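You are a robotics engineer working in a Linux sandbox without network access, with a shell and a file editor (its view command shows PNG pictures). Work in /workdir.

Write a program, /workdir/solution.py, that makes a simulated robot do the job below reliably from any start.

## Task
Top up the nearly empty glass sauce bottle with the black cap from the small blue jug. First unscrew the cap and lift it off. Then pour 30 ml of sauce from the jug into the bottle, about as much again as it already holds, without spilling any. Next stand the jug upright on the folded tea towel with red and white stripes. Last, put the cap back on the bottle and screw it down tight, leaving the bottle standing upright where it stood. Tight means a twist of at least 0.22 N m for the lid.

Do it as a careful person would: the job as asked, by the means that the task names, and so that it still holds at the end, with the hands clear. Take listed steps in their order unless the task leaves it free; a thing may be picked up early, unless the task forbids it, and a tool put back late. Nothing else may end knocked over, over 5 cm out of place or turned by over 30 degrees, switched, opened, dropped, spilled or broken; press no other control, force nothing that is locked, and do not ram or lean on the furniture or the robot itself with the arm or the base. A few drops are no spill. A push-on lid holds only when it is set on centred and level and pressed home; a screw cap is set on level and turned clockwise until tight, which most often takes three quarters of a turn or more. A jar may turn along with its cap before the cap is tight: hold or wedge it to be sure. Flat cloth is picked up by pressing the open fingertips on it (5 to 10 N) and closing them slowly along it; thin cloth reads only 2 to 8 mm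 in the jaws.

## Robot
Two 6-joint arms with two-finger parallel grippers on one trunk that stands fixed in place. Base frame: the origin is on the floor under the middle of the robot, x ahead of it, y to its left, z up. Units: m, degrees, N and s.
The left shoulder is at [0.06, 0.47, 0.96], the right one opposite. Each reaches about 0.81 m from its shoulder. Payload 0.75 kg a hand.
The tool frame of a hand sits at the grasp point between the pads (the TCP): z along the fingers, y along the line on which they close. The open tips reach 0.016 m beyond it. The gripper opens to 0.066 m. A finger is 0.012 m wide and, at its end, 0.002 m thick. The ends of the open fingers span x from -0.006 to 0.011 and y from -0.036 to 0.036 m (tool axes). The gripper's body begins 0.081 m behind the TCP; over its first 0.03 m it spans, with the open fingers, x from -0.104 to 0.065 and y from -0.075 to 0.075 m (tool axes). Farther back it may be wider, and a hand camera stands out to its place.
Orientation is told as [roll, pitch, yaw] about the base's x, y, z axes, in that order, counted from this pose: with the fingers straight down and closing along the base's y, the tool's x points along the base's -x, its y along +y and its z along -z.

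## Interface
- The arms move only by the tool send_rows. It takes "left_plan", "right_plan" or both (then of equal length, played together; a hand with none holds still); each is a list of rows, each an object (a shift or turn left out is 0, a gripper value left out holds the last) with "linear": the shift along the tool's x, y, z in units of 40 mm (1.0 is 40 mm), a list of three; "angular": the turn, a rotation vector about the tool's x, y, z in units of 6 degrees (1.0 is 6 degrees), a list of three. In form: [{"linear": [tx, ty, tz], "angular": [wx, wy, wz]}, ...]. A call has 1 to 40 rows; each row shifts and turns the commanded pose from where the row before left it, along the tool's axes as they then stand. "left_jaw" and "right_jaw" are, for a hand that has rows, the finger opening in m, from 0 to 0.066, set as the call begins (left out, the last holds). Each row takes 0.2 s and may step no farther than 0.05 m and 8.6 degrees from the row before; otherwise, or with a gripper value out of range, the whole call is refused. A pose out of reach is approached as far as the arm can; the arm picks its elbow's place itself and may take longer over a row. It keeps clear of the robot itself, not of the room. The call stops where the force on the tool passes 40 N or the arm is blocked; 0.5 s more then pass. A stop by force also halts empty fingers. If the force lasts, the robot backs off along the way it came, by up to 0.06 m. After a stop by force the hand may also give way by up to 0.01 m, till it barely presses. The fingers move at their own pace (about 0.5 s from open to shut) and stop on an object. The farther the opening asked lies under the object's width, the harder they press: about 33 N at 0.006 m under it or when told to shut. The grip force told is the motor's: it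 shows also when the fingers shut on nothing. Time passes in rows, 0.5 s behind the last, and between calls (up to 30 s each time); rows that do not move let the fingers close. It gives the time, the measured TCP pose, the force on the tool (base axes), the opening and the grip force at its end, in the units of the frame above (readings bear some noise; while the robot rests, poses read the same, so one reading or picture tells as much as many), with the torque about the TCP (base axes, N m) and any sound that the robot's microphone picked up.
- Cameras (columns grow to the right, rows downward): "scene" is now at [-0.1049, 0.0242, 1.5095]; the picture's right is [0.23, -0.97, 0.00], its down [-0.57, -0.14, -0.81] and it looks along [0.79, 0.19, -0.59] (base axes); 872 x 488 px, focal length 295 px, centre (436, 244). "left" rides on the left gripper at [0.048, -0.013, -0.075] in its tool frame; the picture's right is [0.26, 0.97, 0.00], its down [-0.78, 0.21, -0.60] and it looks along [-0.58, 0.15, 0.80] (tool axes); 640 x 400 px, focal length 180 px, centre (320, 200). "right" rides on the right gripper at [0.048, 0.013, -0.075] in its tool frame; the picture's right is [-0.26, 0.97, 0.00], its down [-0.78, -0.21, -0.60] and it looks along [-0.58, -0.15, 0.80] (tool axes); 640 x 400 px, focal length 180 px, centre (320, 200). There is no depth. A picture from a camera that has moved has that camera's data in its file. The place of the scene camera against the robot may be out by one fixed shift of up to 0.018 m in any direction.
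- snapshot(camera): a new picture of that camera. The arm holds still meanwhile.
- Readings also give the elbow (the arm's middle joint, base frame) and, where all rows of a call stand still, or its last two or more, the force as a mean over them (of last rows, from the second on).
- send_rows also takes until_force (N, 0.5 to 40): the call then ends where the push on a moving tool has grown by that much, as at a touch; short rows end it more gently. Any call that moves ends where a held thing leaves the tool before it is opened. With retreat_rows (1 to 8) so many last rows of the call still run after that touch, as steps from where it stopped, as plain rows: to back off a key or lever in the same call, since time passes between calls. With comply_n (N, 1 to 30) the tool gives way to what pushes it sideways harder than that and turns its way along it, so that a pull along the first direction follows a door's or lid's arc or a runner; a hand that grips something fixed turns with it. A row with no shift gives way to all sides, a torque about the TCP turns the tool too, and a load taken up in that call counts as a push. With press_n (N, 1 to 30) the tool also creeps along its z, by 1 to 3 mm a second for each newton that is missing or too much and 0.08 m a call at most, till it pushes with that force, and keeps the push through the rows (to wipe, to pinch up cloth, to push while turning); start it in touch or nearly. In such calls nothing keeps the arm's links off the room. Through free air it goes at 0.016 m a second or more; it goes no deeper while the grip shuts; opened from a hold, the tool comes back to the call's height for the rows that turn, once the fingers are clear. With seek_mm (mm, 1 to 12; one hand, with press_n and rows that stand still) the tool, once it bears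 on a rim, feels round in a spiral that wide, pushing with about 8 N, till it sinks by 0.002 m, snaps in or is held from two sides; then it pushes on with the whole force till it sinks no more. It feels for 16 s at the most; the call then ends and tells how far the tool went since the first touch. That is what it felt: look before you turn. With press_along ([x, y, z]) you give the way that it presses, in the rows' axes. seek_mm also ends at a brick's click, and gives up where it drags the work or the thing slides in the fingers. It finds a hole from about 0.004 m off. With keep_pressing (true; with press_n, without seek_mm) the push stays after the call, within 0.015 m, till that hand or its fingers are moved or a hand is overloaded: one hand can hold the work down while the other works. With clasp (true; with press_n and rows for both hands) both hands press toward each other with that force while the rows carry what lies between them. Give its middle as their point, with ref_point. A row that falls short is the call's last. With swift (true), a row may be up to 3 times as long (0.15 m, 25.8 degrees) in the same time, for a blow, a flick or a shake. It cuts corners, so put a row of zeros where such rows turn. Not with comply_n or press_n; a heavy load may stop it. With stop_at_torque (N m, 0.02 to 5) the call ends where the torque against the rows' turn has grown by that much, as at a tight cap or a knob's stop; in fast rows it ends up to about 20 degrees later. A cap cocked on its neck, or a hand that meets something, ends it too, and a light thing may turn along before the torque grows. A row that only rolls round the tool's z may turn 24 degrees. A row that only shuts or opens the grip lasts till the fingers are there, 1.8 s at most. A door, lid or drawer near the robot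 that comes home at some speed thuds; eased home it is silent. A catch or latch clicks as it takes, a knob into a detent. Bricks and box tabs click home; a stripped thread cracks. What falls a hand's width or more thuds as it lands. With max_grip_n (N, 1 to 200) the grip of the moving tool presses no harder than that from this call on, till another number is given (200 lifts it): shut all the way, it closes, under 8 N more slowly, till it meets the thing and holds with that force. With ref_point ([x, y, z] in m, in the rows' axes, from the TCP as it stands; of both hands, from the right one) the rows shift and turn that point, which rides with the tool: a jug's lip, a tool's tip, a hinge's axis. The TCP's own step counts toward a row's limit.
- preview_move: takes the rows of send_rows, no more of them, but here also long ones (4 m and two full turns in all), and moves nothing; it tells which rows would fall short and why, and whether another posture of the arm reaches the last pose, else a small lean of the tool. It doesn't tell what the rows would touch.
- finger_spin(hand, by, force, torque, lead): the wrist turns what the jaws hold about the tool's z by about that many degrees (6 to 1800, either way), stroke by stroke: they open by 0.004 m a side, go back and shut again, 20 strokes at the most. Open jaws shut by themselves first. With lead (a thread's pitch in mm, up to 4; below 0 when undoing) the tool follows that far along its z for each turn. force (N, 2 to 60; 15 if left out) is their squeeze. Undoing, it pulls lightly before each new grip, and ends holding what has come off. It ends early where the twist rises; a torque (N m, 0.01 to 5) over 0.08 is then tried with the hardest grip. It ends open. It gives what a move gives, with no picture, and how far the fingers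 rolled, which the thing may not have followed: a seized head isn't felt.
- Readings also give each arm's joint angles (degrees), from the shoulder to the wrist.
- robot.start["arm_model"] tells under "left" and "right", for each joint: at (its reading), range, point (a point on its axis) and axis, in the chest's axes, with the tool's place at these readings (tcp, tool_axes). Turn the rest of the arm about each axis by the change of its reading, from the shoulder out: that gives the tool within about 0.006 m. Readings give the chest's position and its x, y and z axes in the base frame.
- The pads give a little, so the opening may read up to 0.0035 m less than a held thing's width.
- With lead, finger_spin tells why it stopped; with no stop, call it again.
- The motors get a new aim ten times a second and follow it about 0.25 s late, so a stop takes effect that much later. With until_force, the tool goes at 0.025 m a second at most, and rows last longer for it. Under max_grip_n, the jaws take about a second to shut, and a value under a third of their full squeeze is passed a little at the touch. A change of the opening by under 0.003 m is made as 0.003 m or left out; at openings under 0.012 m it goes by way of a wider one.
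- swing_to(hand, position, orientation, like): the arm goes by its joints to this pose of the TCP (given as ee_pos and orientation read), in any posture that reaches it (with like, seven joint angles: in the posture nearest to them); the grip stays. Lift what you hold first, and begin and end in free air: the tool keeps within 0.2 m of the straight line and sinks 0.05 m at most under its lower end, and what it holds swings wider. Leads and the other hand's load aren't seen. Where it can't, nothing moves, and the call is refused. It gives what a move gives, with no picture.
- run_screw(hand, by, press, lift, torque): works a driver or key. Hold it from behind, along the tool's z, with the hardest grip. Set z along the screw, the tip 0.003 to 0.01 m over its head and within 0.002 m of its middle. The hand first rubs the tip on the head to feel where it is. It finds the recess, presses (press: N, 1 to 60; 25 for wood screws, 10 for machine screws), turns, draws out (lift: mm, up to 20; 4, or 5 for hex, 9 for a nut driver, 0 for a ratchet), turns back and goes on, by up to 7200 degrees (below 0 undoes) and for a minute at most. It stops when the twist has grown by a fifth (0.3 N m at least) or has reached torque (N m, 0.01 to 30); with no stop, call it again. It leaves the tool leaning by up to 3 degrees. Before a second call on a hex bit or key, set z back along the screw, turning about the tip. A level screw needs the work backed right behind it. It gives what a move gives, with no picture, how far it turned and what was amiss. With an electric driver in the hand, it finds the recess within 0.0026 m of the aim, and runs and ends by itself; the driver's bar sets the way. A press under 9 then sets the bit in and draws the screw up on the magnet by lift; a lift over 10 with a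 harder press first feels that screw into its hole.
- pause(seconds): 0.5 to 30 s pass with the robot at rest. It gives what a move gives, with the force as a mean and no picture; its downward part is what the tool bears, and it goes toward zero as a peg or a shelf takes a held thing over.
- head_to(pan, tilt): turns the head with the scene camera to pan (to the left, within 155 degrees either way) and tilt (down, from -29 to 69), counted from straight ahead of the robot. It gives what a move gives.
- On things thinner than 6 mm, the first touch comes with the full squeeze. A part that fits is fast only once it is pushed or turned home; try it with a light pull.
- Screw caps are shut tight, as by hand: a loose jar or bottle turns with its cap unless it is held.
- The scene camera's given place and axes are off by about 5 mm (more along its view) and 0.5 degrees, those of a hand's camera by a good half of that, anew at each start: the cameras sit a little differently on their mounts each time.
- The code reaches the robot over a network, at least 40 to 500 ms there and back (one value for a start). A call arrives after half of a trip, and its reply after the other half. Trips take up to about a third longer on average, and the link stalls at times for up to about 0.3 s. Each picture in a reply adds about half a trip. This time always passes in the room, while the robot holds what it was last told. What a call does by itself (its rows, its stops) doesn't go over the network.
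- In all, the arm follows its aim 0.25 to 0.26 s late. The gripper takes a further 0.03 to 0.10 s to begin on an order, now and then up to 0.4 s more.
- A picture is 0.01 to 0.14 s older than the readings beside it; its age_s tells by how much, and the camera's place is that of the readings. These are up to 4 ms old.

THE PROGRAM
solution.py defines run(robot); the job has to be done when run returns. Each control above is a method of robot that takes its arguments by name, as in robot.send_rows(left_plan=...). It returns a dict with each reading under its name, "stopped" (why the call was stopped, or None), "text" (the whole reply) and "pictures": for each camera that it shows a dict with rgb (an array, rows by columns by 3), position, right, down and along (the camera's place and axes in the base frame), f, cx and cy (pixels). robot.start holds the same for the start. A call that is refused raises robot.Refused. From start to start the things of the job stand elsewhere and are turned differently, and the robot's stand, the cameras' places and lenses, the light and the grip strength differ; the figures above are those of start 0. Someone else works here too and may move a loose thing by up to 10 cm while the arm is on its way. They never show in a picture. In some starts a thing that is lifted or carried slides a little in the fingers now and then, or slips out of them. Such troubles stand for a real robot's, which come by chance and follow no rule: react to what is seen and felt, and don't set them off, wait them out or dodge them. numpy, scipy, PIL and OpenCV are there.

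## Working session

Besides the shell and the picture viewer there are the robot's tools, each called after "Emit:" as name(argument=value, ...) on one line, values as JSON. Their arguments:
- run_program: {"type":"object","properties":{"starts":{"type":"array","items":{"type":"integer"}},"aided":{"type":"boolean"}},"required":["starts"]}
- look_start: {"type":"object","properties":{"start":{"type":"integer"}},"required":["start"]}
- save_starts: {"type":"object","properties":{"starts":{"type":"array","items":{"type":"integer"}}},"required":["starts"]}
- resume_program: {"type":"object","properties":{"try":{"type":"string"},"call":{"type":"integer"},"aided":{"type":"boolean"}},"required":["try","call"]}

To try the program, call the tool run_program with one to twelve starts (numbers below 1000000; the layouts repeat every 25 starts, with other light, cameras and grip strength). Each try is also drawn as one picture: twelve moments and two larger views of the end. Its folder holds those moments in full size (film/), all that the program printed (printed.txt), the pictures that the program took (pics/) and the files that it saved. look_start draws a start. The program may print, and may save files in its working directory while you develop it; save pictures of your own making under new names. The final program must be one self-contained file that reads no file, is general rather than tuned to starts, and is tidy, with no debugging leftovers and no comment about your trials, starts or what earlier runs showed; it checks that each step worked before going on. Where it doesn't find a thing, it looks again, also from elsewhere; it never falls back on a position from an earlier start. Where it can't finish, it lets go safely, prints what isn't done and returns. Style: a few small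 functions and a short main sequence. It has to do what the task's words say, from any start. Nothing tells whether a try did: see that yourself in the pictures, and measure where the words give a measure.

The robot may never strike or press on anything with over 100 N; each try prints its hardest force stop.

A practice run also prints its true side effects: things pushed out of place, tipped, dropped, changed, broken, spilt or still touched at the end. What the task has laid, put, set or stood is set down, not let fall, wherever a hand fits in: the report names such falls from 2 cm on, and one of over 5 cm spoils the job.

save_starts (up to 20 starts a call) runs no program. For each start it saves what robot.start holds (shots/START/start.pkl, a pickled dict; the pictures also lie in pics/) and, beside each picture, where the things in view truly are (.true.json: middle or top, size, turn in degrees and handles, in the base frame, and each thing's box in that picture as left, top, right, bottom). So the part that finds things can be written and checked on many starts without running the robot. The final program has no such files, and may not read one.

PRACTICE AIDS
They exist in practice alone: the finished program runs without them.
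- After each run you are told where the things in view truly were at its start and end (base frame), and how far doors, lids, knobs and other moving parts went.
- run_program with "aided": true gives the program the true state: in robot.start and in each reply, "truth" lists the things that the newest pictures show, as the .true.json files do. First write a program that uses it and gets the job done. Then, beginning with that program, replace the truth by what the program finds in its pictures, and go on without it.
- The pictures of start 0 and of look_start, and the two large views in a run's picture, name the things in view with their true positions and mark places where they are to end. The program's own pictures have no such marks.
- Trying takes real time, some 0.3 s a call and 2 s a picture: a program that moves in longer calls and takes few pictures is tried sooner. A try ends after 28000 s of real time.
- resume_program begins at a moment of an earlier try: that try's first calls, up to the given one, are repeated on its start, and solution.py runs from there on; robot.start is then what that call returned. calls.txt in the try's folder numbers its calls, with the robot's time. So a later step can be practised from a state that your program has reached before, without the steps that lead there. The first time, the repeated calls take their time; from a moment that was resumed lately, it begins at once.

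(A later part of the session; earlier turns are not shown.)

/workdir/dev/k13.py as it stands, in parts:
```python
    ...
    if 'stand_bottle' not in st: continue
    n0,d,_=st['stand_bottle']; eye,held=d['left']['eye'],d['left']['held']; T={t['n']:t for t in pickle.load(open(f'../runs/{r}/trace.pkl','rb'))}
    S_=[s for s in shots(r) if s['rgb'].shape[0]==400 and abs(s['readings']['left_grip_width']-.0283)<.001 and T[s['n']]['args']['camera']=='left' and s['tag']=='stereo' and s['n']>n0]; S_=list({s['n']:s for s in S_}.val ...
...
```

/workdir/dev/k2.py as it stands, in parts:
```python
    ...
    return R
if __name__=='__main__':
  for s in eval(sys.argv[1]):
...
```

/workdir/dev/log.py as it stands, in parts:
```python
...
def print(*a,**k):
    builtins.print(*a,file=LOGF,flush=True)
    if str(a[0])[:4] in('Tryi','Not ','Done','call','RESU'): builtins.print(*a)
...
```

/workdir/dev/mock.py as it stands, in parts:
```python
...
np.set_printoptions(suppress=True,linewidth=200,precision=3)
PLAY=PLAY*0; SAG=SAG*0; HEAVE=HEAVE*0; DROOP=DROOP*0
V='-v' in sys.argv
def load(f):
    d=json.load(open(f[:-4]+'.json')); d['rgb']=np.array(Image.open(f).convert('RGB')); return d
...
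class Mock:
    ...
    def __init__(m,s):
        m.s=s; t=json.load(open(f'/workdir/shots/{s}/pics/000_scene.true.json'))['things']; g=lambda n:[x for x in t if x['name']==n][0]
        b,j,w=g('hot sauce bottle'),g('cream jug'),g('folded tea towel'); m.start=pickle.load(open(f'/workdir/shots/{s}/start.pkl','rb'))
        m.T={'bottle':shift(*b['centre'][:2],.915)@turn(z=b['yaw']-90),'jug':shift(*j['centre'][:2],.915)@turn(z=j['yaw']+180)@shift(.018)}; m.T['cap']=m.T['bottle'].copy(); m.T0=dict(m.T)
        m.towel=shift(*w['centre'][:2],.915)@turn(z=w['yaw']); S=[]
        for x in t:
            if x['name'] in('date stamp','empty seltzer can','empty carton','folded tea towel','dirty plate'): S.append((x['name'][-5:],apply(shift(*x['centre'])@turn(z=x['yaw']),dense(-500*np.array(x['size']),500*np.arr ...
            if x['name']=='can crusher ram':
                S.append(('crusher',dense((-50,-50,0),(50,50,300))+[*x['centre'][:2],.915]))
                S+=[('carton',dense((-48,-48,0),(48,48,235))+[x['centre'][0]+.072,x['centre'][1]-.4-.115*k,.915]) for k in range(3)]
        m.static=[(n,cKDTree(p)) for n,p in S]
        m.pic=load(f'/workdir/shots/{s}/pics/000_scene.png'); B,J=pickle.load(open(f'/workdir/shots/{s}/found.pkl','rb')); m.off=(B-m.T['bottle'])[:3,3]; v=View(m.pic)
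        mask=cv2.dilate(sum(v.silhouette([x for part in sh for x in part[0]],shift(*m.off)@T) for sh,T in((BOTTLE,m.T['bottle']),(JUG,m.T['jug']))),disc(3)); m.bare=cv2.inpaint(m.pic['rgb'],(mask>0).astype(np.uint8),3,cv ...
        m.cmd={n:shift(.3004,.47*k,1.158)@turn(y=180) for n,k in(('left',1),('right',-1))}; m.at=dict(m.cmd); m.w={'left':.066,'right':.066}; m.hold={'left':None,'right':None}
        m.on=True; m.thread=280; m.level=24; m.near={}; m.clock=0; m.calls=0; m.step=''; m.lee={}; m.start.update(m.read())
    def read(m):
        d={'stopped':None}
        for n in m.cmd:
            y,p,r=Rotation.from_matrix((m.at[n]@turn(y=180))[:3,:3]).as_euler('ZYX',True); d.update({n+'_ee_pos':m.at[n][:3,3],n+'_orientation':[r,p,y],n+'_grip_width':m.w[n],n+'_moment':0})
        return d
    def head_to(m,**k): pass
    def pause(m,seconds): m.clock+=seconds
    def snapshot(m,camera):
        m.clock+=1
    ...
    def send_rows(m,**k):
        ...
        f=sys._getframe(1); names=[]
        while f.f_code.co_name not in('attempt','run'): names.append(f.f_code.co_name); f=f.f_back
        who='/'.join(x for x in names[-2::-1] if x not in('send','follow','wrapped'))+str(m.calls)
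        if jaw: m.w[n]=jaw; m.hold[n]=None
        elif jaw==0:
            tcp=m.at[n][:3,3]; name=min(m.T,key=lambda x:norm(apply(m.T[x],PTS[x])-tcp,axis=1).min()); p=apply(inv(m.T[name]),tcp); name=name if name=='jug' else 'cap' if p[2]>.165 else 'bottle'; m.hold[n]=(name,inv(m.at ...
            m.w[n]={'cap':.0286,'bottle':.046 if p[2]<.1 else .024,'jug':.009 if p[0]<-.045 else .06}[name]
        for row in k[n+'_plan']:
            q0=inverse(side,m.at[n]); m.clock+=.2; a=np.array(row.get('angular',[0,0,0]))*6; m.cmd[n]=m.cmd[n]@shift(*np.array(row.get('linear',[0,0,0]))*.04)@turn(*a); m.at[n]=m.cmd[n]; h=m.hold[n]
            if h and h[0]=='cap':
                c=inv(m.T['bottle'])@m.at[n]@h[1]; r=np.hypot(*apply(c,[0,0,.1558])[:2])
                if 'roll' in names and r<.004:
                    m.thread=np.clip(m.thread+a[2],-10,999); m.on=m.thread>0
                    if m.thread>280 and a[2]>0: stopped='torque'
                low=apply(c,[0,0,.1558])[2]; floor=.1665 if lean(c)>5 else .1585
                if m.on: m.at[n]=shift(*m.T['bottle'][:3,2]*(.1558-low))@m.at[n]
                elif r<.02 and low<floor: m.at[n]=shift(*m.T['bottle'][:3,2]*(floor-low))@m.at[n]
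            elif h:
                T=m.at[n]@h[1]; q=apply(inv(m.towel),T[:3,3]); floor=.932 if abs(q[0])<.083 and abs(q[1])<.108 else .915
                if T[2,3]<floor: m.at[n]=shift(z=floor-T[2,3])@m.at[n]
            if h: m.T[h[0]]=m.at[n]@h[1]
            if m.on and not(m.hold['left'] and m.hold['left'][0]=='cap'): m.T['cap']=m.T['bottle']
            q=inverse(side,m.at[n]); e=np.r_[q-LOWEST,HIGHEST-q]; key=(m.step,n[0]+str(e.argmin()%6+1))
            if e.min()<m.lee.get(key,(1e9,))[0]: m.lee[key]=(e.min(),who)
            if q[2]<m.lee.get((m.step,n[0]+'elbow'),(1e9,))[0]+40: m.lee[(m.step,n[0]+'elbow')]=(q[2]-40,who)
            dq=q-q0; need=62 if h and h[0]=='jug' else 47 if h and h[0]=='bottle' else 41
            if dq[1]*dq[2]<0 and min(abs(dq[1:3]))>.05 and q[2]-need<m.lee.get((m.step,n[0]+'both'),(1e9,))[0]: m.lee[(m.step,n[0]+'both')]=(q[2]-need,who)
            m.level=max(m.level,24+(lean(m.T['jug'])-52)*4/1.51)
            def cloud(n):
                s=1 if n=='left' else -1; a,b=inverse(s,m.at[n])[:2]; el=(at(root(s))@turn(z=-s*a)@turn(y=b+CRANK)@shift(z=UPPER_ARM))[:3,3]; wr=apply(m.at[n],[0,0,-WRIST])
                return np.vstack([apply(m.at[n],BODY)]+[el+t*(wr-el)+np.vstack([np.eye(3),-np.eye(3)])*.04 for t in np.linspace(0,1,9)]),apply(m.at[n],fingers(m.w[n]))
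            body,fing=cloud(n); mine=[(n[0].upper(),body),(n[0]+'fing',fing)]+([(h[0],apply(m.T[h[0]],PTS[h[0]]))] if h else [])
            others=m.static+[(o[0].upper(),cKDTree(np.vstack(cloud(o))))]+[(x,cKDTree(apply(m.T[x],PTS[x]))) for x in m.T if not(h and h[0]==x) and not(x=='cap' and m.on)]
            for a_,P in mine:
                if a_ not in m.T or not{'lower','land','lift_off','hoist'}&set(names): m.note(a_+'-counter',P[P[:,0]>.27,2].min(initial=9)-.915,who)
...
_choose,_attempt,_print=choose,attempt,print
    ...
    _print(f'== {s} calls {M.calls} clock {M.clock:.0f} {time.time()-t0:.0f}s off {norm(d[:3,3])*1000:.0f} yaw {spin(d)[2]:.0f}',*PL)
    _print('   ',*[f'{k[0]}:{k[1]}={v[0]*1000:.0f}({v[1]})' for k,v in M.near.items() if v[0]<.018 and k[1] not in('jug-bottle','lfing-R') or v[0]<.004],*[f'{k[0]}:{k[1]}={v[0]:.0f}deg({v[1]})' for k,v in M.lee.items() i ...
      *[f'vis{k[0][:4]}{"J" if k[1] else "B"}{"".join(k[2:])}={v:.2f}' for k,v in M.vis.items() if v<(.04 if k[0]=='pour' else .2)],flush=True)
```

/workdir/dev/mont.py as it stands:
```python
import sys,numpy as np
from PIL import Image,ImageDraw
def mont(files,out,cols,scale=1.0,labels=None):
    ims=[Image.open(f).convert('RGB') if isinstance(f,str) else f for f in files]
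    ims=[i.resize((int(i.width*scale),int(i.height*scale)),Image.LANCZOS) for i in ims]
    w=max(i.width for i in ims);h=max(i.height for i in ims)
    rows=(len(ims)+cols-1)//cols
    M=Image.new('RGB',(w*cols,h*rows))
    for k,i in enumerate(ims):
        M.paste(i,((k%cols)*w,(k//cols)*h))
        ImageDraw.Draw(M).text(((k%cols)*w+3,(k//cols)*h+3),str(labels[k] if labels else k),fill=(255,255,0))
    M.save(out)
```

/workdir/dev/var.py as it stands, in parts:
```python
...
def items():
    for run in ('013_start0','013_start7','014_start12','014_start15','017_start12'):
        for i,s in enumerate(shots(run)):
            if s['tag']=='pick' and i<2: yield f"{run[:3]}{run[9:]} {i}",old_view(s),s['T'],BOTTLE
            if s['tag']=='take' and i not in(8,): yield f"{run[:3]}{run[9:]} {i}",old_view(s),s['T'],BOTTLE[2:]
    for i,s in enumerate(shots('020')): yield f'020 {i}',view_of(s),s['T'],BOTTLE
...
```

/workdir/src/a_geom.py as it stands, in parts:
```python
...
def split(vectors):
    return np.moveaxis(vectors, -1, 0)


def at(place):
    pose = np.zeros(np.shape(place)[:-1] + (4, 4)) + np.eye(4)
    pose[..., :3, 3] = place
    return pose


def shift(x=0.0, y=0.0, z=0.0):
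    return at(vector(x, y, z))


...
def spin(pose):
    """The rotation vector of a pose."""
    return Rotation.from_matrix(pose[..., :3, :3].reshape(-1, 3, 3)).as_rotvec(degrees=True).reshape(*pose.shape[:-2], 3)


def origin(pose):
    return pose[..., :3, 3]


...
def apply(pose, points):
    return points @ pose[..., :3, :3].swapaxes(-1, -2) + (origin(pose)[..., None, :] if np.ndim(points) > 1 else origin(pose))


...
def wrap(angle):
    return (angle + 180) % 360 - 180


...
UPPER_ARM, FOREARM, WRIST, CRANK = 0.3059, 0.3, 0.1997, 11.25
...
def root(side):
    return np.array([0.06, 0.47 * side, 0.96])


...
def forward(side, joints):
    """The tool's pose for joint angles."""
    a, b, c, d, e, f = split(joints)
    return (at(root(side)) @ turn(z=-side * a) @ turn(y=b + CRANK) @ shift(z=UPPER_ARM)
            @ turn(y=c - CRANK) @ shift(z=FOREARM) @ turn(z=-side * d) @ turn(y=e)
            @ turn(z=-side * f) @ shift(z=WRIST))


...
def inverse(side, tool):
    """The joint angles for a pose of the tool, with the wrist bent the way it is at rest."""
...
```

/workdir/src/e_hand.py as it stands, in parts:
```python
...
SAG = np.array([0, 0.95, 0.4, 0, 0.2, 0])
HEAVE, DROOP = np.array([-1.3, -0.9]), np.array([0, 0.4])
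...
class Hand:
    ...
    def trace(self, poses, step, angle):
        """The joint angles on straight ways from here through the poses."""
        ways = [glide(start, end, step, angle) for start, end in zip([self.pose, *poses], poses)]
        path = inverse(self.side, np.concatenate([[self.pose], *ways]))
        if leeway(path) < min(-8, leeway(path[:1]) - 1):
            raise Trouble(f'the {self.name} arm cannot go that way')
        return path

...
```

```bash
cd /workdir; cut -c1-170 runs/033_start10/log.txt | sed -n '/==  pour/,$p' | grep -v "stereo\|^plan" | cut -c1-150
```

```text
==  pour at call 100
[101] #22 pour/fetch_jug/seek scene q0.57 [351.  27.] -18 
[104] #23 pour/fetch_jug/grasp/approach q0.52 [ 12 -28 -29] [-2  1 -7] 
[106] #24 pour/fetch_jug/grasp q0.38 [ 9 14 22] [2 1 0] 
[108] #25 pour/fetch_jug/grasp q0.37 [-3  1 -2] [ 0  0 -2] 
[110] pour/fetch_jug/grasp right grip 0.009 hot s[ 359 -128  999]y-39.0t0 cream[344  39 966]y155.0t1 lid[ 271  276 1206]y-153.0t2
[112] #26 pour/fetch_jug/lift_off/check q0.35 [ 0 -1 -3] [2 1 2] 
[116] #27 pour/find_pour/seek scene q0.32 [ 349. -129.] -124 
[119] #28 pour/approach q0.33 [-24  -2   4] [-1  0 -4] 
[125] #29 pour/align/align/look/look q0.40 [-6  6 -1] [1 0 0] 
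[127] #31 pour/align/align/look/look q0.34 [ 4 -5  3] [-1  0  0] 
[127] #33 pour/align/align q0.41 [18 -9 11] [ -7  -7 -11] 
[127] aligned lip [ -7.6   0.  252.5] [  0.8 -28.8 267.8] [ -6.  17. -16.] hot s[ 359 -128  999]y-39.0t0 cream[ 311 -178 1151]y-166.0t18
[129] #34 pour/align/align/look/look q0.32 [ 0 -1  0] [0 0 0] 
[131] #36 pour/align/align/look/look q0.40 [-4  6 -3] [ 1  0 -8] 
[131] #38 pour/align/align q0.58 [ 5  5 -5] [ 1 -1  0] 
[131] aligned lip [ -3.1  -0.1 203.1] [  4.3   0.2 196.3] [-0. 29.  0.] hot s[ 359 -128  999]y-39.0t0 cream[ 299 -166 1094]y-149.0t29
[133] #39 gauge 381.9s tilt 36.0 lean 35.3 true 36 ml 0.0 noise 0.16 lip [  4.8   0.8 191.7]
[135] #40 gauge 383.1s tilt 38.0 lean 37.6 true 38 ml 0.0 noise 0.19 lip [  4.9  -0.3 188.3]
[137] #41 gauge 384.3s tilt 40.0 lean 39.6 true 40 ml 0.0 noise 0.21 lip [  5.3   0.4 187.2]
[139] #42 gauge 385.4s tilt 42.0 lean 41.9 true 43 ml 0.0 noise 0.24 lip [  4.8  -0.1 185.4]
[141] #43 gauge 386.7s tilt 44.0 lean 43.9 true 44 ml 0.0 noise 0.26 lip [  4.4  -0.2 183.8]
[143] #44 gauge 387.9s tilt 46.0 lean 46.0 true 47 ml 0.0 noise 0.27 lip [  4.7   0.5 182.5]
[145] #45 gauge 389.1s tilt 48.0 lean 47.9 true 48 ml 1.1 noise 0.33 lip [  3.3   0.8 183.8]
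[147] #46 gauge 390.3s tilt 50.0 lean 49.9 true 51 ml 4.9 noise 0.38 lip [  4.6  -0.7 183.1]
[149] #47 gauge 391.5s tilt 51.8 lean 51.7 true 52 ml 9.1 noise 0.31 lip [  5.3  -1.1 182.7]
[151] #48 gauge 392.7s tilt 53.2 lean 53.0 true 54 ml 14.0 noise 0.33 lip [  4.8  -0.6 183.8]
[153] #49 gauge 393.9s tilt 54.1 lean 53.9 true 55 ml 19.3 noise 0.35 lip [  6.2  -0.5 182.7]
[155] #50 gauge 395.0s tilt 54.7 lean 54.8 true 56 ml 24.5 noise 0.34 lip [  4.6  -0.4 182.6]
[157] #51 gauge 396.2s tilt 55.3 lean 55.2 true 56 ml 28.3 noise 0.33 lip [  4.9   0.3 183.1]
[160] #52 gauge 400.9s tilt 41.3 lean 42.3 true 43 ml 31.3 noise 0.34 lip [  4.5   0.8 184.3]
==  rest_jug at call 165
[166] #53 rest_jug/check q0.33 [-4 -9 -2] [-1  4 -3] 
[167] #54 rest_jug/seek scene q0.32 [ 350. -129.] -123 
[180] rest_jug/lower/land {} [2 1 1 0 1 1 1 2 6 9] [-13.0, -2.5, 5.5]
[182] rest_jug/lower/land/let_go right grip 0.0325 hot s[ 359 -128  999]y-39.0t0 cream[ 515 -271  981]y-162.0t0 lid[ 270  276 1206]y-152.0t1
[186] #55 rest_jug scene q0.52 [ 522. -263.] 18 [22. -3. -0.]
==  screw_on at call 186
[187] #56 screw_on/fetch_by_body/seek scene q0.33 [ 349. -129.] -124 
[190] #57 screw_on/fetch_by_body/grasp/approach q0.29 [ -2 -16  -2] [-2  2 -6] 
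[192] #58 screw_on/fetch_by_body/grasp q0.25 [-3 12 12] [ 3 -2  2] 
[192] #59 screw_on/fetch_by_body/grasp q0.29 [-3 12 12] [ 3 -4  2] 
[195] #60 screw_on/fetch_by_body/grasp q0.30 [-1  3 -2] [1 0 4] 
[198] screw_on/fetch_by_body/grasp right grip 0.0458 hot s[ 359 -130  999]y-40.0t0 cream[ 515 -271  980]y-162.0t0 lid[ 271  276 1206]y-152.0t1
[200] #61 screw_on/fetch_by_body/lift_off/check q0.31 [ 1  0 -3] [-1 -2  5] 
[205] check_cap [ 1.2 -0.5 15.2] [ 1.9 -0.4 14.8]
[210] #62 screw_on/seat_cap/offer/check q0.32 [ 0 -1 -1] [-1  0  0] 
[213] #63 screw_on/seat_cap q0.33 [-12  -1  24] [ 0 -3  5] 
[215] #64 screw_on/seat_cap q0.30 [-2 -1  0] [ 0  0 -1] 
[217] #65 screw_on/seat_cap q0.30 [0 0 0] [0 0 0] 
[224] twist False 137 [0.54, 0.5, 0.0]
[224] screw_on/seat_cap {'touch': -3.3, 'rim': -2.8, 'sunk': 9.0} [] [1.7, -9.2, 9.6]
[226] screw_on/seat_cap/withdraw/withdraw {} [] [-5.0, 10.6, -24.8]
[228] screw_on/seat_cap/withdraw/withdraw/let_go left grip 0.0478 hot s[ 268   80 1148]y46.0t29 cream[ 515 -271  980]y-162.0t0 lid[ 243  110 1218]y-17
[229] withdraw {'touch': -3.3, 'rim': -2.8, 'sunk': 9.0} capped True turned 137 hot s[ 268   79 1147]y46.0t29 cream[ 515 -271  980]y-162.0t0 lid[ 243 
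[233] #66 screw_on/grip_cap/offer/check q0.30 [0 0 0] [-2  3  5] 
[234] #67 screw_on/grip_cap/approach q0.30 [-16  -5  23] [ 0 -1  4] 
[239] #68 screw_on/grip_cap q0.30 [-2  0 -3] [ 0 -1  1] 
[241] #69 screw_on/grip_cap q0.31 [0 1 1] [ 0  0 -1] 
[245] screw_on/grip_cap left grip 0.0281 hot s[ 269   79 1146]y46.0t29 cream[ 515 -271  980]y-162.0t0 lid[ 244  110 1217]y-17.0t29
[246] #70 screw_on/grip_cap/check q0.31 [ 1  1 -1] [0 0 1] 
[247] screw_on/tighten/twist/twist/roll/send ['stopped in row 24 (left hand): the torque grew by the amount asked; the commanded pose is now the measu
[247] twist True 135 [-0.3, -0.28, -0.26]
[248] screw_on/tighten/twist/twist/roll/send ['stopped in row 3 (left hand): the torque grew by the amount asked; the commanded pose is now the measur
[248] twist True 4 [-0.19, -0.27, -0.47]
[249] screw_on/withdraw/withdraw {} [] [-4.3, 3.4, -16.2]
[251] screw_on/withdraw/withdraw/let_go left grip 0.0478 hot s[ 268   78 1154]y44.0t30 cream[ 515 -271  980]y-162.0t0 lid[ 245  110 1223]y-149.0t30
[252] withdraw {'resisted': 1.0} capped True turned 276 hot s[ 268   78 1153]y44.0t30 cream[ 515 -271  980]y-162.0t0 lid[ 245  110 1222]y-149.0t30
==  return_bottle at call 253
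[255] #71 return_bottle/check q0.32 [0 0 0] [-2  1  7] 
[257] #72 return_bottle/approach q0.28 [ -7 -12   2] [ 2 -1  3] 
[261] #73 return_bottle q0.25 [-2  3  2] [-1 -1  0] 
[264] return_bottle left grip 0.0238 hot s[ 303   56 1144]y43.0t3 cream[ 515 -271  980]y-162.0t0 lid[ 299   55 1224]y-152.0t3
[265] return_bottle/let_go right grip 0.0661 hot s[ 302   55 1144]y43.0t3 cream[ 515 -271  980]y-162.0t0 lid[ 298   55 1223]y-152.0t3
[268] #74 return_bottle/check q0.26 [-1  1  2] [0 1 4] 
[268] #75 return_bottle/check q0.22 [ 1 -8  4] [-9  3  2] 
[278] return_bottle/set_down/lower/land {} [-4 -4 -5 -6 -5 -3 -1  4] [-5.3, 11.9, 1.9]
[280] return_bottle/set_down/lower/land/let_go left grip 0.0661 hot s[461  92 999]y67.0t0 cream[ 515 -271  980]y-162.0t0 lid[ 461   92 1079]y-128.0t0
[284] #76 return_bottle scene q0.33 [449.  88.] -32 [-1. -7. -0.]
Done.
calls 284 clock 725.8 real 3602 {'snapshot': 196.4, 'send_rows': 3229.0, 'pause': 18.4} cpu 161 MB 238 06:42:13
```

View /workdir/runs/033_start10/film.png

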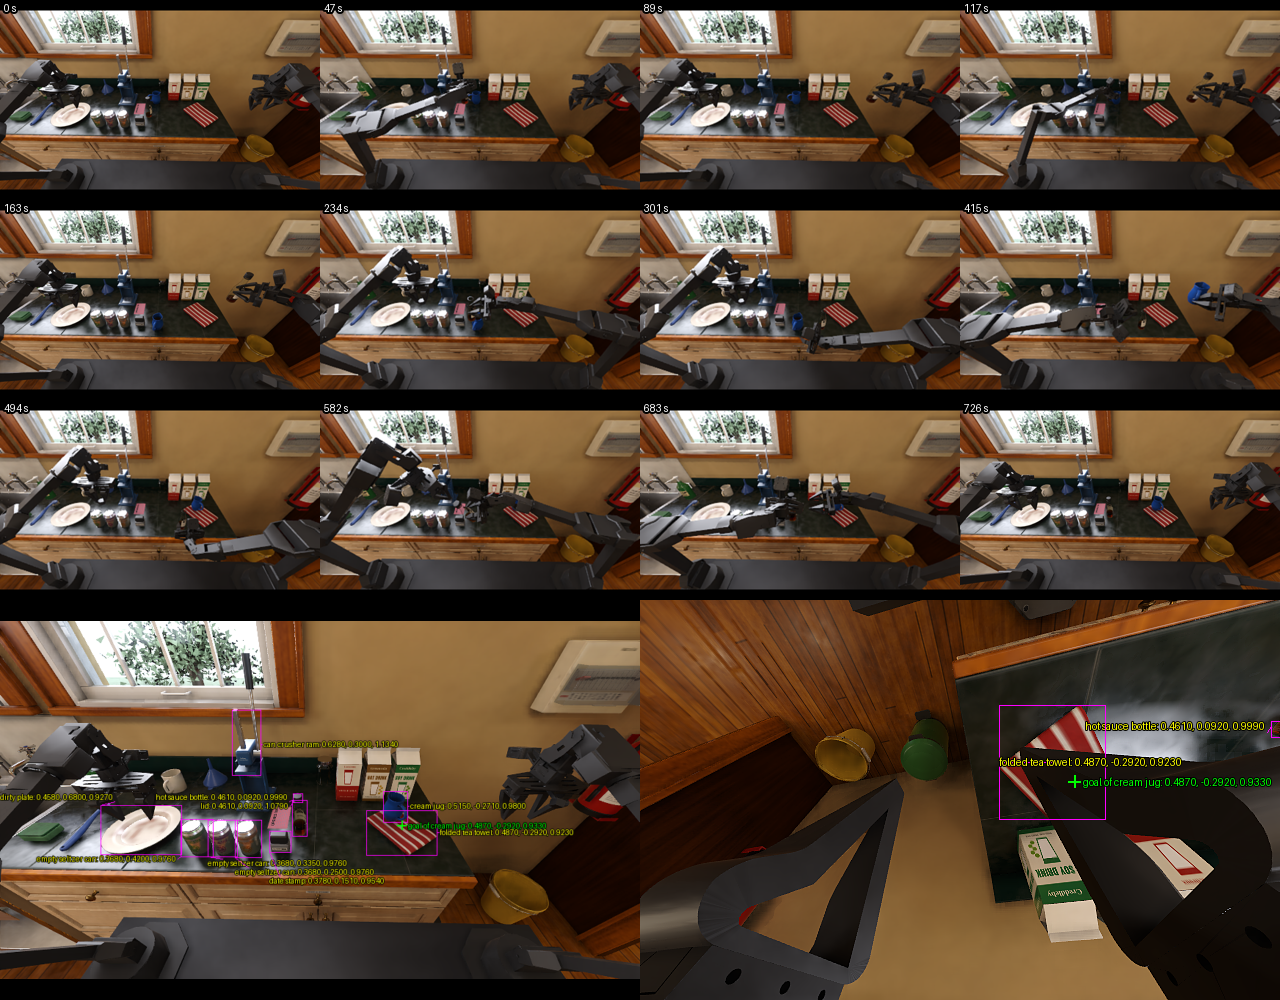

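```bash
cd /workdir; cut -c1-190 runs/033_start0/log.txt | sed -n '/==  move_jug/,$p' | grep -v "stereo" | cut -c1-170 | grep -v "unscrew" | head -60; cat > dev/t2.py <<'E'
import pickle,sys,numpy as np
T=pickle.load(open(f'/workdir/runs/{sys.argv[1]}/trace.pkl','rb')); h=sys.argv[4]
for t in T[int(sys.argv[2])-1:int(sys.argv[3])]:
    if 'clock' in t:
        l=[x for x in t.get('truth') or [] if x['name']==(sys.argv[5:] or ['cream jug'])[0] and x['centre'][0]<.78]; q=t[h+'_joint angles']
        print(t['n'],t['who'][-28:],(t.get('stopped') or '')[8:18],(np.array(t[h+'_ee_pos'])*1000).round().astype(int),np.delete(q,2),t.get(h+'_ft_force'),t.get(h+'_grip_width'),l and (np.array(l[0]['centre'])*1000).round().astype(int))
E
python3 dev/t2.py 033_start0 108 142 right
```

```text
==  move_jug at call 27
[28] #7 move_jug/seek scene q0.54 [481. 180.] 0 
plan move the jug [521] 0.22
[31] #8 move_jug/grasp/approach q0.62 [-9 -3  3] [ 0 -1 -2] 
[34] #9 move_jug/grasp q0.64 [ 2  2 -4] [0 0 0] 
[36] #10 move_jug/grasp q0.62 [-1  0 -1] [0 0 0] 
[40] move_jug/grasp left grip 0.0596 hot s[ 351 -373 1232]y18.0t2 cream[482 187 965]y180.0t0 lid[ 348 -372 1311]y18.0t2
[42] #11 move_jug/lift_off/check q0.33 [ 4  3 -2] [1 0 0] 
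[54] move_jug/set_down/lower/land {} [ -8  -9 -11  -9  -5   0] [-14.7, 14.3, -0.8]
[56] move_jug/set_down/lower/land/let_go left grip 0.066 hot s[ 350 -373 1232]y18.0t2 cream[546 114 965]y-178.0t0 lid[ 347 -372 1311]y18.0t2
[60] #12 move_jug/seek scene q0.53 [542. 110.] 2 
plan take the jug's handle [1] 0.65
[78] withdraw {} capped False turned 0 hot s[ 276   71 1128]y56.0t29 cream[546 114 965]y-178.0t0 lid[ 240  134 1260]y21.0t22
==  stand_bottle at call 82
[83] #18 stand_bottle/check q0.28 [-3 -1 -3] [-1  3  4] 
[84] #19 stand_bottle/seek scene q0.53 [542. 110.] 2 
plan take the jug's handle [1] 0.65
plan stand the bottle [141] 0.24
[92] stand_bottle/set_down/lower/land {} [-7 -9 -9 -9 -4  1] [-2.9, -10.7, 6.7]
[94] stand_bottle/set_down/lower/land/let_go right grip 0.066 hot s[327  68 999]y-1.0t0 cream[546 114 965]y-178.0t0 lid[ 266  274 1206]y-78.0t5
[98] #20 stand_bottle/find_pour/seek scene q0.30 [308.  64.] -89 
plan pour [105, 105, 1, 38] 0.41
==  pour at call 98
[99] #21 pour/fetch_jug/seek scene q0.53 [542. 110.] 2 
plan take the jug's handle [1] 0.51
[102] #22 pour/fetch_jug/grasp/approach q0.55 [  1   1 -18] [-2  1  2] 
[104] #23 pour/fetch_jug/grasp q0.42 [-1 12  6] [1 0 0] 
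[106] #24 pour/fetch_jug/grasp q0.33 [2 0 1] [0 0 2] 
[110] pour/fetch_jug/grasp right grip 0.009 hot s[327  68 999]y-1.0t0 cream[544 113 965]y-178.0t2 lid[ 266  274 1206]y-78.0t5
[111] pour/fetch_jug/lift_off/climb/follow/send ['stopped in row 11 (right hand): the force on the tool passed its limit at 40 N (the readings are from after the stop); t
Trying to pour 30 ml into the bottle: the right hand was stopped: stopped in row 11 (right hand): the force on the tool passed its limit at 40 N (the readings are from af
==  pour at call 111
[112] pour/fetch_jug/park/hoist/climb/follow/send ['stopped in row 8 (right hand): the force on the tool passed its limit at 40 N (the readings are from after the stop); 
Trying to pour 30 ml into the bottle: the right hand was stopped: stopped in row 8 (right hand): the force on the tool passed its limit at 40 N (the readings are from aft
==  pour at call 112
[113] pour/fetch_jug/park/hoist/climb/follow/send ['stopped in row 6 (right hand): the force on the tool passed its limit at 40 N (the readings are from after the stop); 
Trying to pour 30 ml into the bottle: the right hand was stopped: stopped in row 6 (right hand): the force on the tool passed its limit at 40 N (the readings are from aft
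[114] give_up/put_down/hoist/climb/follow/send ['stopped in row 6 (right hand): the force on the tool passed its limit at 40 N (the readings are from after the stop); the
[117] give_up/land {} [ 6 11 15] [-9.8, -11.7, 2.4]
[119] give_up/land/let_go right grip 0.0316 hot s[327  68 999]y-1.0t0 cream[528 119 965]y170.0t0 lid[ 266  274 1206]y-78.0t5
plan put a thing down [array([0.38, 0.12]), -30] 0.23
Not done: pour 30 ml into the bottle; stand the jug on the towel; put the cap back on and screw it tight; stand the bottle where it stood
calls 142 clock 412.4 real 2931 {'snapshot': 228.6, 'send_rows': 2625.7} cpu 79 MB 235 06:42:13
108 h_jug/grasp/move/follow/send  [492 113 955] [ 45.5  54.1  42.9  51.9  39.7 -93.2] [7.9, 7.7, -2.8] 0.0318 [546 114 965]
109 h_jug/grasp/move/follow/send  [491 114 963] [ 45.5  53.5  42.8  52.   40.  -93.4] [5.1, 4.7, -3.9] 0.0318 [546 114 965]
110 tch_jug/grasp/grip/grip/send  [491 113 964] [ 45.5  53.4  42.8  51.9  40.  -93.1] [5.1, 3.6, 0.7] 0.009 [544 113 965]
111 g/lift_off/climb/follow/send in row 11  [488 111 967] [ 45.6  53.   42.1  49.2  41.9 -89.3] [-12.9, -13.5, -2.6] 0.0088 [540 111 966]
112 park/hoist/climb/follow/send in row 8 ( [485 111 971] [ 45.6  52.9  40.9  47.8  43.8 -86.9] [-0.5, -0.4, 1.6] 0.0086 [537 109 968]
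113 park/hoist/climb/follow/send in row 6 ( [484 111 973] [ 45.6  52.9  40.9  48.8  43.8 -86.4] [-9.2, -9.6, -1.8] 0.0086 [536 109 969]
114 down/hoist/climb/follow/send in row 6 ( [483 112 975] [ 45.6  52.9  40.7  49.3  44.2 -85.1] [-4.0, -4.1, 0.4] 0.0086 [534 110 970]
115 give_up/land/follow/send  [483 114 976] [ 45.6  53.1  40.7  51.1  43.7 -85.9] [0.2, -0.6, 1.2] 0.0086 [534 112 970]
116 give_up/land/follow/send  [483 115 976] [ 45.6  53.3  40.8  51.6  43.3 -86.6] [-2.2, -3.7, 3.4] 0.0086 [535 113 970]
117 give_up/land/follow/send  [484 116 975] [ 45.6  53.4  40.8  52.1  43.  -87.5] [-9.8, -11.7, 2.4] 0.0086 [535 113 970]
118 land/relax/relax/follow/send  [483 117 975] [ 45.5  53.4  41.4  54.   42.6 -89.2] [22.6, 21.2, -0.5] 0.0086 [535 114 970]
119 p/land/let_go/grip/grip/send  [483 117 974] [ 45.6  53.4  41.4  54.   42.6 -89.4] [5.5, 5.9, 1.2] 0.0316 [528 119 965]
120 land/let_go/move/follow/send  [ 476   57 1014] [  41.5   38.2   63.3   64.3   41.9 -102.5] [9.1, 9.6, -1.3] 0.0316 [528 119 965]
121 and/travel/swing/follow/send  [ 427   12 1169] [ 41.3  20.1  64.2  51.5  50.4 -83.9] [11.3, 8.5, 4.0] 0.0316 [528 119 965]
122 and/travel/swing/follow/send  [ 295 -476 1161] [ -2.9 -21.4  92.1   1.8 107.5  -2.3] [1.9, -0.4, 1.3] 0.0316 [528 119 965]
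124 give_up/land/follow/send  [ 295 -476 1161] [ -2.9 -21.4  92.1   1.8 107.6  -2.3] [-2.1, 0.3, -3.5] 0.0316 [528 119 965]
125 give_up/land/follow/send  [ 295 -476 1161] [ -2.9 -21.4  92.1   1.8 107.6  -2.3] [-2.0, -0.3, -2.6] 0.0316 [528 119 965]
126 give_up/land/follow/send  [ 295 -476 1161] [ -2.9 -21.4  92.1   1.8 107.6  -2.3] [-1.2, -0.8, -2.3] 0.0316 [528 119 965]
127 give_up/land/follow/send  [ 295 -476 1161] [ -2.9 -21.4  92.    1.8 107.6  -2.3] [-1.1, -0.9, -2.0] 0.0316 [528 119 965]
128 give_up/land/follow/send  [ 295 -476 1161] [ -2.9 -21.4  92.    1.8 107.6  -2.3] [-1.4, 0.3, -1.8] 0.0316 [528 119 965]
129 give_up/land/follow/send  [ 295 -476 1161] [ -2.9 -21.4  92.    1.8 107.6  -2.3] [-1.6, -1.3, -1.9] 0.0316 [528 119 965]
130 give_up/land/follow/send  [ 295 -476 1161] [ -2.9 -21.4  92.    1.8 107.6  -2.3] [-0.4, -0.6, -1.5] 0.0316 [528 119 965]
131 give_up/land/follow/send  [ 295 -476 1161] [ -2.9 -21.4  92.    1.8 107.6  -2.3] [-1.7, -0.1, -1.9] 0.0316 [528 119 965]
132 give_up/land/follow/send  [ 295 -476 1161] [ -2.9 -21.4  92.    1.8 107.7  -2.3] [-1.6, 1.0, -1.5] 0.0316 [528 119 965]
133 give_up/land/follow/send  [ 295 -476 1161] [ -2.9 -21.4  92.    1.8 107.7  -2.3] [-1.4, -0.7, -0.7] 0.0316 [528 119 965]
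134 give_up/land/follow/send  [ 295 -476 1161] [ -2.9 -21.4  92.    1.8 107.7  -2.3] [-0.5, -0.5, -2.3] 0.0316 [528 119 965]
135 give_up/land/follow/send  [ 295 -476 1161] [ -2.9 -21.4  92.    1.8 107.7  -2.3] [-1.2, -0.2, -1.9] 0.0316 [528 119 965]
136 give_up/land/follow/send  [ 295 -476 1161] [ -2.9 -21.4  92.    1.8 107.7  -2.3] [-1.5, 0.1, -1.1] 0.0316 [528 119 965]
137 give_up/land/follow/send  [ 295 -476 1161] [ -2.9 -21.4  92.    1.8 107.7  -2.3] [-1.4, 1.5, -1.5] 0.0316 [528 119 965]
138 give_up/land/follow/send  [ 295 -476 1161] [ -2.9 -21.4  92.    1.8 107.7  -2.3] [-0.8, 0.3, -0.3] 0.0316 [528 119 965]
139 give_up/land/follow/send  [ 295 -476 1161] [ -2.9 -21.4  92.    1.8 107.7  -2.3] [-0.9, -0.2, -0.5] 0.0316 [528 119 965]
140 give_up/land/follow/send  [ 295 -476 1161] [ -2.9 -21.4  92.    1.9 107.7  -2.3] [-0.8, -0.3, -1.2] 0.0316 [528 119 965]
141 give_up/land/follow/send  [ 295 -476 1161] [ -2.9 -21.4  92.    1.9 107.7  -2.3] [-0.9, -0.1, -0.5] 0.0316 [528 119 965]
142 give_up/land/follow/send  [ 295 -476 1161] [ -2.9 -21.4  92.    1.9 107.7  -2.3] [-0.9, 0.3, -0.2] 0.0316 [528 119 965]
```

```bash
cd /workdir/dev; export OMP_NUM_THREADS=1 OPENBLAS_NUM_THREADS=1; cat > t3.py <<'E'
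from S import *
import sys
def torques(t,h):
    side=1 if h=='left' else -1; q=np.delete(t[h+'_joint angles'],2); P=forward(side,q); W=np.r_[t[h+'_ft_force'],t[h+'_moment']]; tau=[]
    for k in range(6):
        Q=forward(side,q+.01*(np.arange(6)==k)); tau.append(W@np.r_[origin(Q-P),np.radians(spin(Q@inv(P)))]/np.radians(.01))
    return q,np.array(tau)
if __name__=='__main__':
  for r in sys.argv[3:]:
    T=[t for t in pickle.load(open(f'../runs/{r}/trace.pkl','rb')) if 'clock' in t]; h=sys.argv[1]; print('==',r); last=None
    for t in T:
        q,tau=torques(t,h)
        if last is not None and any(w in t['who'] for w in sys.argv[2].split(',')) and np.abs(q-last).max()>.15: print(t['n'],t['who'].replace('/follow/send','')[-24:],'STOP' if t['stopped'] else '',q[1:3],(q-last)[1:3].round(1),'tau',tau[1:3].round(1),round(norm(t[h+'_ft_force'])))
        last=q
E
python3 t3.py right pour/fetch_jug/grasp/grip,pour/fetch_jug/lift,pour/fetch_jug/park,rest_jug,give_up 033_start0 033_start10 | head -50; for r in ../runs/032*; do python3 t3.py right pour/fetch_jug/lift $(basename $r) | head -2 | tr '\n' ' '; echo; done
```

```text
== 033_start0
110 jug/grasp/grip/grip/send  [53.4 42.8] [-0.1  0. ] tau [-0.5 -1.1] 6
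111 fetch_jug/lift_off/climb STOP [53.  42.1] [-0.4 -0.7] tau [1.5 3.3] 19
112 tch_jug/park/hoist/climb STOP [52.9 40.9] [-0.1 -1.2] tau [-0.8 -0.2] 2
113 tch_jug/park/hoist/climb STOP [52.9 40.9] [0. 0.] tau [1.1 2.4] 13
114 _up/put_down/hoist/climb STOP [52.9 40.7] [ 0.  -0.2] tau [-0.2  0.7] 6
115 give_up/land  [53.1 40.7] [0.2 0. ] tau [-0.4 -0. ] 1
116 give_up/land  [53.3 40.8] [0.2 0.1] tau [-2.1 -0.6] 5
117 give_up/land  [53.4 40.8] [0.1 0. ] tau [-1.6  1. ] 15
118 give_up/land/relax/relax  [53.4 41.4] [0.  0.6] tau [ 1.  -3.2] 31
119 nd/let_go/grip/grip/send  [53.4 41.4] [0. 0.] tau [-0.7 -1.4] 8
120 give_up/land/let_go/move  [38.2 63.3] [-15.2  21.9] tau [ 1.5 -1.4] 13
121 ive_up/land/travel/swing  [20.1 64.2] [-18.1   0.9] tau [ 0.8 -2.3] 15
122 ive_up/land/travel/swing  [-21.4  92.1] [-41.5  27.9] tau [-0.  -0.7] 2
== 033_start10
110 jug/grasp/grip/grip/send  [ 20.1 101.5] [0.1 0. ] tau [-0.8  0.1] 4
111 fetch_jug/lift_off/climb  [ 15.3 101. ] [-4.8 -0.5] tau [4.  1.5] 9
113 tch_jug/park/hoist/climb  [ 9.2 72.1] [ -6.1 -28.9] tau [4.2 4.1] 10
114 fetch_jug/park/haul/move  [-46.7 120.2] [-55.9  48.1] tau [0.8 1.4] 3
115 fetch_jug/park/haul/move  [-44.2 121.2] [2.5 1. ] tau [2.7 5.1] 13
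168 rest_jug/haul/move  [14.3 71.4] [ 59.8 -50.2] tau [1.7 4.2] 19
170 rest_jug/lower/climb  [20.5 91.5] [ 6.2 20.1] tau [2.  1.1] 4
171 rest_jug/lower/land  [20.9 91.7] [0.4 0.2] tau [ 0.2 -0.1] 2
172 rest_jug/lower/land  [21.7 91.6] [ 0.8 -0.1] tau [0.4 1.6] 5
173 rest_jug/lower/land  [22.3 91.6] [0.6 0. ] tau [0.2 1.6] 6
174 rest_jug/lower/land  [23.1 91.6] [0.8 0. ] tau [0.1 2.1] 8
175 rest_jug/lower/land  [23.7 91.6] [0.6 0. ] tau [0.3 2.6] 10
176 rest_jug/lower/land  [24.3 91.6] [0.6 0. ] tau [0.4 2.6] 10
177 rest_jug/lower/land  [25.  91.5] [ 0.7 -0.1] tau [0.7 2.9] 10
178 rest_jug/lower/land  [25.6 91.5] [0.6 0. ] tau [0.1 2.8] 11
179 rest_jug/lower/land  [25.8 91.5] [0.2 0. ] tau [-1.4  1.8] 11
180 rest_jug/lower/land  [26.2 91.5] [0.4 0. ] tau [-2.4  1.8] 14
181 g/lower/land/relax/relax  [26.3 91.5] [0.1 0. ] tau [1.7 0.9] 4
182 nd/let_go/grip/grip/send  [26.3 91.5] [0. 0.] tau [ 1.6 -0.3] 6
183 g/lower/land/let_go/move  [27.2 83.9] [ 0.9 -7.6] tau [0.4 0.3] 1
184 /lower/land/travel/swing  [18.3 70.2] [ -8.9 -13.7] tau [1.2 0.8] 4
185 /lower/land/travel/swing  [-20.5  90.9] [-38.8  20.7] tau [0.5 1.7] 7
== 032_start0 103 fetch_jug/lift_off/climb STOP [49.3 48.3] [-1.2  0.1] tau [1.2 3. ] 15 
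== 032_start10 130 fetch_jug/lift_off/climb  [25.6 87.8] [-2.9  0. ] tau [ 4.  -0.8] 16 
== 032_start12 107 fetch_jug/lift_off/climb  [21.  94.4] [-2.9  0. ] tau [5.2 2.5] 10 
== 032_start15 116 fetch_jug/lift_off/climb  [44.5 55.8] [-1.3  0. ] tau [ 5.2 -0.4] 24 
== 032_start16 143 fetch_jug/lift_off/climb STOP [55.2 36.2] [-1.4  0.6] tau [-0.8 -1.3] 7 
== 032_start21 115 fetch_jug/lift_off/climb  [49.4 46.9] [-1.3  0.1] tau [6.  2.6] 12 
== 032_start3 114 fetch_jug/lift_off/climb  [30.6 78.1] [-2.8  0. ] tau [5.3 1.4] 13 
== 032_start34 119 fetch_jug/lift_off/climb  [44.7 56.9] [-1.3  0.3] tau [ 5.8 -1.5] 33 
== 032_start39 129 fetch_jug/lift_off/climb  [21.  95.9] [-3.5  0.2] tau [ 3.8 -1.3] 17 
== 032_start47 181 fetch_jug/lift_off/climb  [33.2 75.3] [-2.5  0.1] tau [ 4.3 -1.2] 20 
== 032_start6 104 fetch_jug/lift_off/climb  [41.3 62.3] [-1.8  0. ] tau [4.5 0.6] 14 
== 032_start7 113 fetch_jug/lift_off/climb  [34.3 73. ] [-2.6  0. ] tau [4.5 0.9] 12 
```

```bash
cd /workdir/dev; export OMP_NUM_THREADS=1 OPENBLAS_NUM_THREADS=1; cat > t4.py <<'E'
from t3 import *
r,h,a,b=sys.argv[1],sys.argv[2],int(sys.argv[3]),int(sys.argv[4])
T=[t for t in pickle.load(open(f'../runs/{r}/trace.pkl','rb')) if 'clock' in t and a<=t['n']<=b]; side=1 if h=='left' else -1
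for t in T:
    q,tau=torques(t,h); P=rpy(t[h+'_orientation'],t[h+'_ee_pos']); print(t['n'],t['clock'],t['who'].replace('/follow/send','')[-14:],inverse(side,P)[:3].round(2),q[:3],tau[:3].round(1))
E
python3 t4.py 033_start10 left 130 160; python3 t4.py 033_start10 right 114 126;  python3 t4.py 033_start10 right 160 178
```

```text
130 375.9 look/look/move [74.42  9.17 97.94] [74.4  9.2 97.9] [0.5 1.2 0.9]
132 381.9 ose/steer/move [74.37  9.09 97.92] [74.4  9.1 97.8] [0.4 1.  0.3]
134 383.1 /fill/dose/tip [74.36  9.09 97.9 ] [74.4  9.1 97.8] [0.4 1.5 0.7]
136 384.3 /fill/dose/tip [74.34  9.08 97.87] [74.4  9.1 97.8] [0.2 1.5 0.9]
138 385.4 /fill/dose/tip [74.37  9.08 97.86] [74.4  9.1 97.8] [0.8 1.1 0.5]
140 386.7 /fill/dose/tip [74.37  9.07 97.84] [74.4  9.1 97.8] [0.  0.8 0.3]
142 387.9 /fill/dose/tip [74.33  9.06 97.88] [74.3  9.1 97.8] [0.3 1.2 0.5]
144 389.1 /fill/dose/tip [74.32  9.06 97.86] [74.3  9.1 97.8] [0.6 1.3 0.7]
146 390.3 /fill/dose/tip [74.32  9.05 97.85] [74.3  9.1 97.8] [-0.2  1.1  0.2]
148 391.5 /fill/dose/tip [74.3   9.04 97.85] [74.3  9.1 97.8] [-0.1  0.9  0.2]
150 392.7 /fill/dose/tip [74.3   9.03 97.84] [74.3  9.1 97.8] [0.2 1.2 0.6]
152 393.9 /fill/dose/tip [74.29  9.04 97.84] [74.3  9.1 97.8] [-0.1  1.1  0.4]
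154 395.0 /fill/dose/tip [74.33  9.03 97.83] [74.3  9.  97.8] [0.3 0.6 0.1]
156 396.2 /fill/dose/tip [74.32  9.04 97.77] [74.3  9.  97.8] [0.1 1.1 0.4]
158 398.4 /fill/dose/tip [74.31  9.04 97.75] [74.3  9.  97.8] [1.  1.  0.3]
159 400.9 pour/fill/dose [74.29  9.02 97.76] [74.3  9.  97.8] [0.1 0.7 0.2]
114 324.5 park/haul/move [ -0.02 -46.64 120.27] [  0.  -46.7 120.2] [0.  0.8 1.4]
115 326.1 park/haul/move [  1.92 -44.12 121.19] [  2.  -44.2 121.2] [0.7 2.7 5.1]
117 339.5 r/travel/swing [  1.85 -44.22 120.87] [  1.8 -44.2 120.8] [-0.3  1.5  2.5]
118 340.3 r/travel/swing [  1.85 -44.22 120.87] [  1.8 -44.2 120.8] [-0.3  1.5  2.5]
120 347.3 pour/move [ 23.58 -32.1  120.  ] [ 23.6 -32.1 120. ] [0.  2.4 3.3]
121 352.5 our/steer/move [ 24.83 -10.61 100.98] [ 24.9 -10.6 101. ] [0.8 2.3 3.5]
122 354.1 our/steer/move [ 23.39 -10.97 101.07] [ 23.4 -10.9 101. ] [-0.3  2.9  2.9]
123 355.8 our/steer/move [ 23.58 -11.36 101.03] [ 23.6 -11.4 101. ] [0.1 2.7 2.4]
124 358.3 look/look/move [ 23.58 -11.46 101.01] [ 23.6 -11.4 100.9] [-0.1  3.   2.5]
126 362.4 look/look/move [ 23.56 -11.46 100.97] [ 23.6 -11.5 100.9] [-0.1  2.4  1.9]
161 404.3 our/leave/move [22.01 -4.51 99.  ] [22.  -4.5 99. ] [-1.   2.3  0.4]
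162 407.1 our/leave/move [ 20.69 -25.45 114.97] [ 20.7 -25.4 115. ] [-0.   1.2  1.2]
163 412.0 park/haul/move [  1.21 -45.51 121.38] [  1.2 -45.5 121.3] [-0.5  0.2 -0.9]
164 415.4 e/travel/swing [  1.34 -45.54 121.48] [  1.2 -45.5 121.4] [-0.2  0.4 -0.2]
165 424.0 e/travel/swing [  1.35 -45.54 121.64] [  1.3 -45.5 121.6] [-0.2  1.1  1.5]
168 437.2 _jug/haul/move [ 0.28 14.29 71.51] [ 0.3 14.3 71.4] [2.5 1.7 4.2]
170 441.4 ug/lower/climb [ 0.42 20.49 91.56] [ 0.4 20.5 91.5] [0.  2.  1.1]
171 442.2 jug/lower/land [ 0.41 20.94 91.62] [ 0.4 20.9 91.7] [-0.1  0.2 -0.1]
172 443.0 jug/lower/land [ 0.4  21.61 91.74] [ 0.4 21.7 91.6] [1.  0.4 1.6]
173 443.7 jug/lower/land [ 0.4  22.35 91.62] [ 0.4 22.3 91.6] [0.6 0.2 1.6]
174 444.5 jug/lower/land [ 0.43 23.12 91.65] [ 0.4 23.1 91.6] [1.3 0.1 2.1]
175 445.2 jug/lower/land [ 0.41 23.68 91.6 ] [ 0.4 23.7 91.6] [1.5 0.3 2.6]
176 446.0 jug/lower/land [ 0.39 24.3  91.66] [ 0.4 24.3 91.6] [1.5 0.4 2.6]
177 446.8 jug/lower/land [ 0.4  24.95 91.63] [ 0.4 25.  91.5] [1.7 0.7 2.9]
178 447.5 jug/lower/land [ 0.37 25.59 91.55] [ 0.4 25.6 91.5] [1.9 0.1 2.8]
```

```bash
cd /workdir; cp -r src src_old5; cat > /tmp/ed.py <<'E'
def dsub(f,a,b):
    p=f'/workdir/dev/{f}.py'; s=open(p).read(); assert s.count(a)==1,(f,a,s.count(a)); open(p,'w').write(s.replace(a,b))
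dsub('mock',"PLAY=PLAY*0; SAG=SAG*0; HEAVE=HEAVE*0; DROOP=DROOP*0","SOFT=eval(os.environ.get('SOFT','None'))\nif SOFT is None: PLAY=PLAY*0; SAG=SAG*0\nif os.environ.get('NOBRACE'): HEAVE=HEAVE*0; DROOP=DROOP*0")
dsub('mock',"m.at[n]=m.cmd[n]; h=m.hold[n]\n","""m.at[n]=m.cmd[n]; h=m.hold[n]
            if SOFT is not None:
                aim=inverse(side,shift(*np.array(SOFT)*[1,side,1]/1000)@m.cmd[n]); W={'jug':4.4,'bottle':2,'cap':0}[h[0]] if h else 0; play=PLAY*(1+W/4.4*np.array([0,.15,.15,0,0,0]))
                lever=norm(origin(m.at[n]-at(root(side)))[:2]); lev=np.array([0,lever/3,(lever-UPPER_ARM*np.sin(np.radians(q0[1]+CRANK)))/8,0,.3,0])
                for frac in (1,.8,.6,.4,.2,0):
                    mid=aim+SAG+W*frac*lev; q1=np.clip(mid+wrap(q0-mid),mid-play,mid+play); m.at[n]=forward(side,q1)
                    if not W or (m.at[n]@h[1])[2,3]>m.floor(m.at[n]@h[1]): break
                z=(mid-q1)/(play+1e-9); d=.303*np.sin(np.radians(q1[2]-CRANK)/2); F=abs(z[2]*3.2-z[1]*1.35)/d*(.7+.3*W/4.4); key=(m.step,n[0]+(h[0] if h else ''))
                if F>m.force.get(key,(0,))[0]: m.force[key]=(F,who+f'r{k[n+"_plan"].index(row)}e{q1[2]:.0f}')
""")
dsub('mock',"    def head_to(m,**k): pass\n","    def head_to(m,**k): pass\n    def floor(m,T): q=apply(inv(m.towel),T[:3,3]); return .932 if abs(q[0])<.083 and abs(q[1])<.108 else .915\n")
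dsub('mock',"m.near={};","m.near={}; m.force={};")
dsub('mock',"    _print('   ',*[f'{k[0]}:{k[1]}={v[0]*1000","    if SOFT is not None: _print('  F',*[f'{k[0][:4]}:{k[1]}={v[0]:.0f}({v[1]})' for k,v in M.force.items() if v[0]>33 and (len(k[1])>1 or v[0]>40)])\n    _print('   ',*[f'{k[0]}:{k[1]}={v[0]*1000")
dsub('mock',"if dq[1]*dq[2]<0 and","if SOFT is None and dq[1]*dq[2]<0 and")
E
python3 /tmp/ed.py; export OMP_NUM_THREADS=1 OPENBLAS_NUM_THREADS=1; (for o in "[0,0,0]" "[0,0,3]"; do SOFT=$o python3 dev/mock.py "[0,21]"; done > /tmp/m0 2>&1 & for o in "[0,0,0]" "[0,0,3]"; do NOBRACE=1 SOFT=$o python3 dev/mock.py "[0,21]"; done > /tmp/m1 2>&1; wait); cat /tmp/m0 /tmp/m1 | grep "^  F\|Try\|Err" | cut -c1-400
```

```text
  F retu:lbottle=34(set_down/lower/land/relax186r3e49)
  F pour:rjug=37(fetch_jug/park/haul/stair/climb80r15e42)
  F lift:lbottle=44(haul/stair/climb10r0e45) unsc:l=42(grip_cap/swing46r2e40) scre:l=42(grip_cap/swing164r2e40) retu:lbottle=41(set_down/haul/stair/climb189r0e47)
  F unsc:l=42(grip_cap/swing47r3e40) pour:rjug=65(fetch_jug/park/haul/stair/climb89r0e38) scre:l=42(grip_cap/swing165r2e40)
  F retu:lbottle=38(set_down/lower/climb180r0e50)
  F pour:r=43(fetch_jug/grasp/take/move75r4e39) pour:rjug=46(fetch_jug/lift_off/climb77r10e39)
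Trying to put the cap back on and screw it tight: the cap is not tight.
  F lift:lbottle=39(haul/stair/climb10r0e47) unsc:l=42(grip_cap/swing44r2e40) scre:l=47(travel/swing178r0e37) retu:lbottle=40(set_down/haul/stair/climb206r0e47)
Trying to put the cap back on and screw it tight: the cap is not tight.
  F unsc:l=42(grip_cap/swing45r2e40) pour:r=44(fetch_jug/grasp/take/move81r4e39) pour:rjug=68(fetch_jug/park/haul/stair/climb87r0e37) scre:l=47(travel/swing178r0e37)
```

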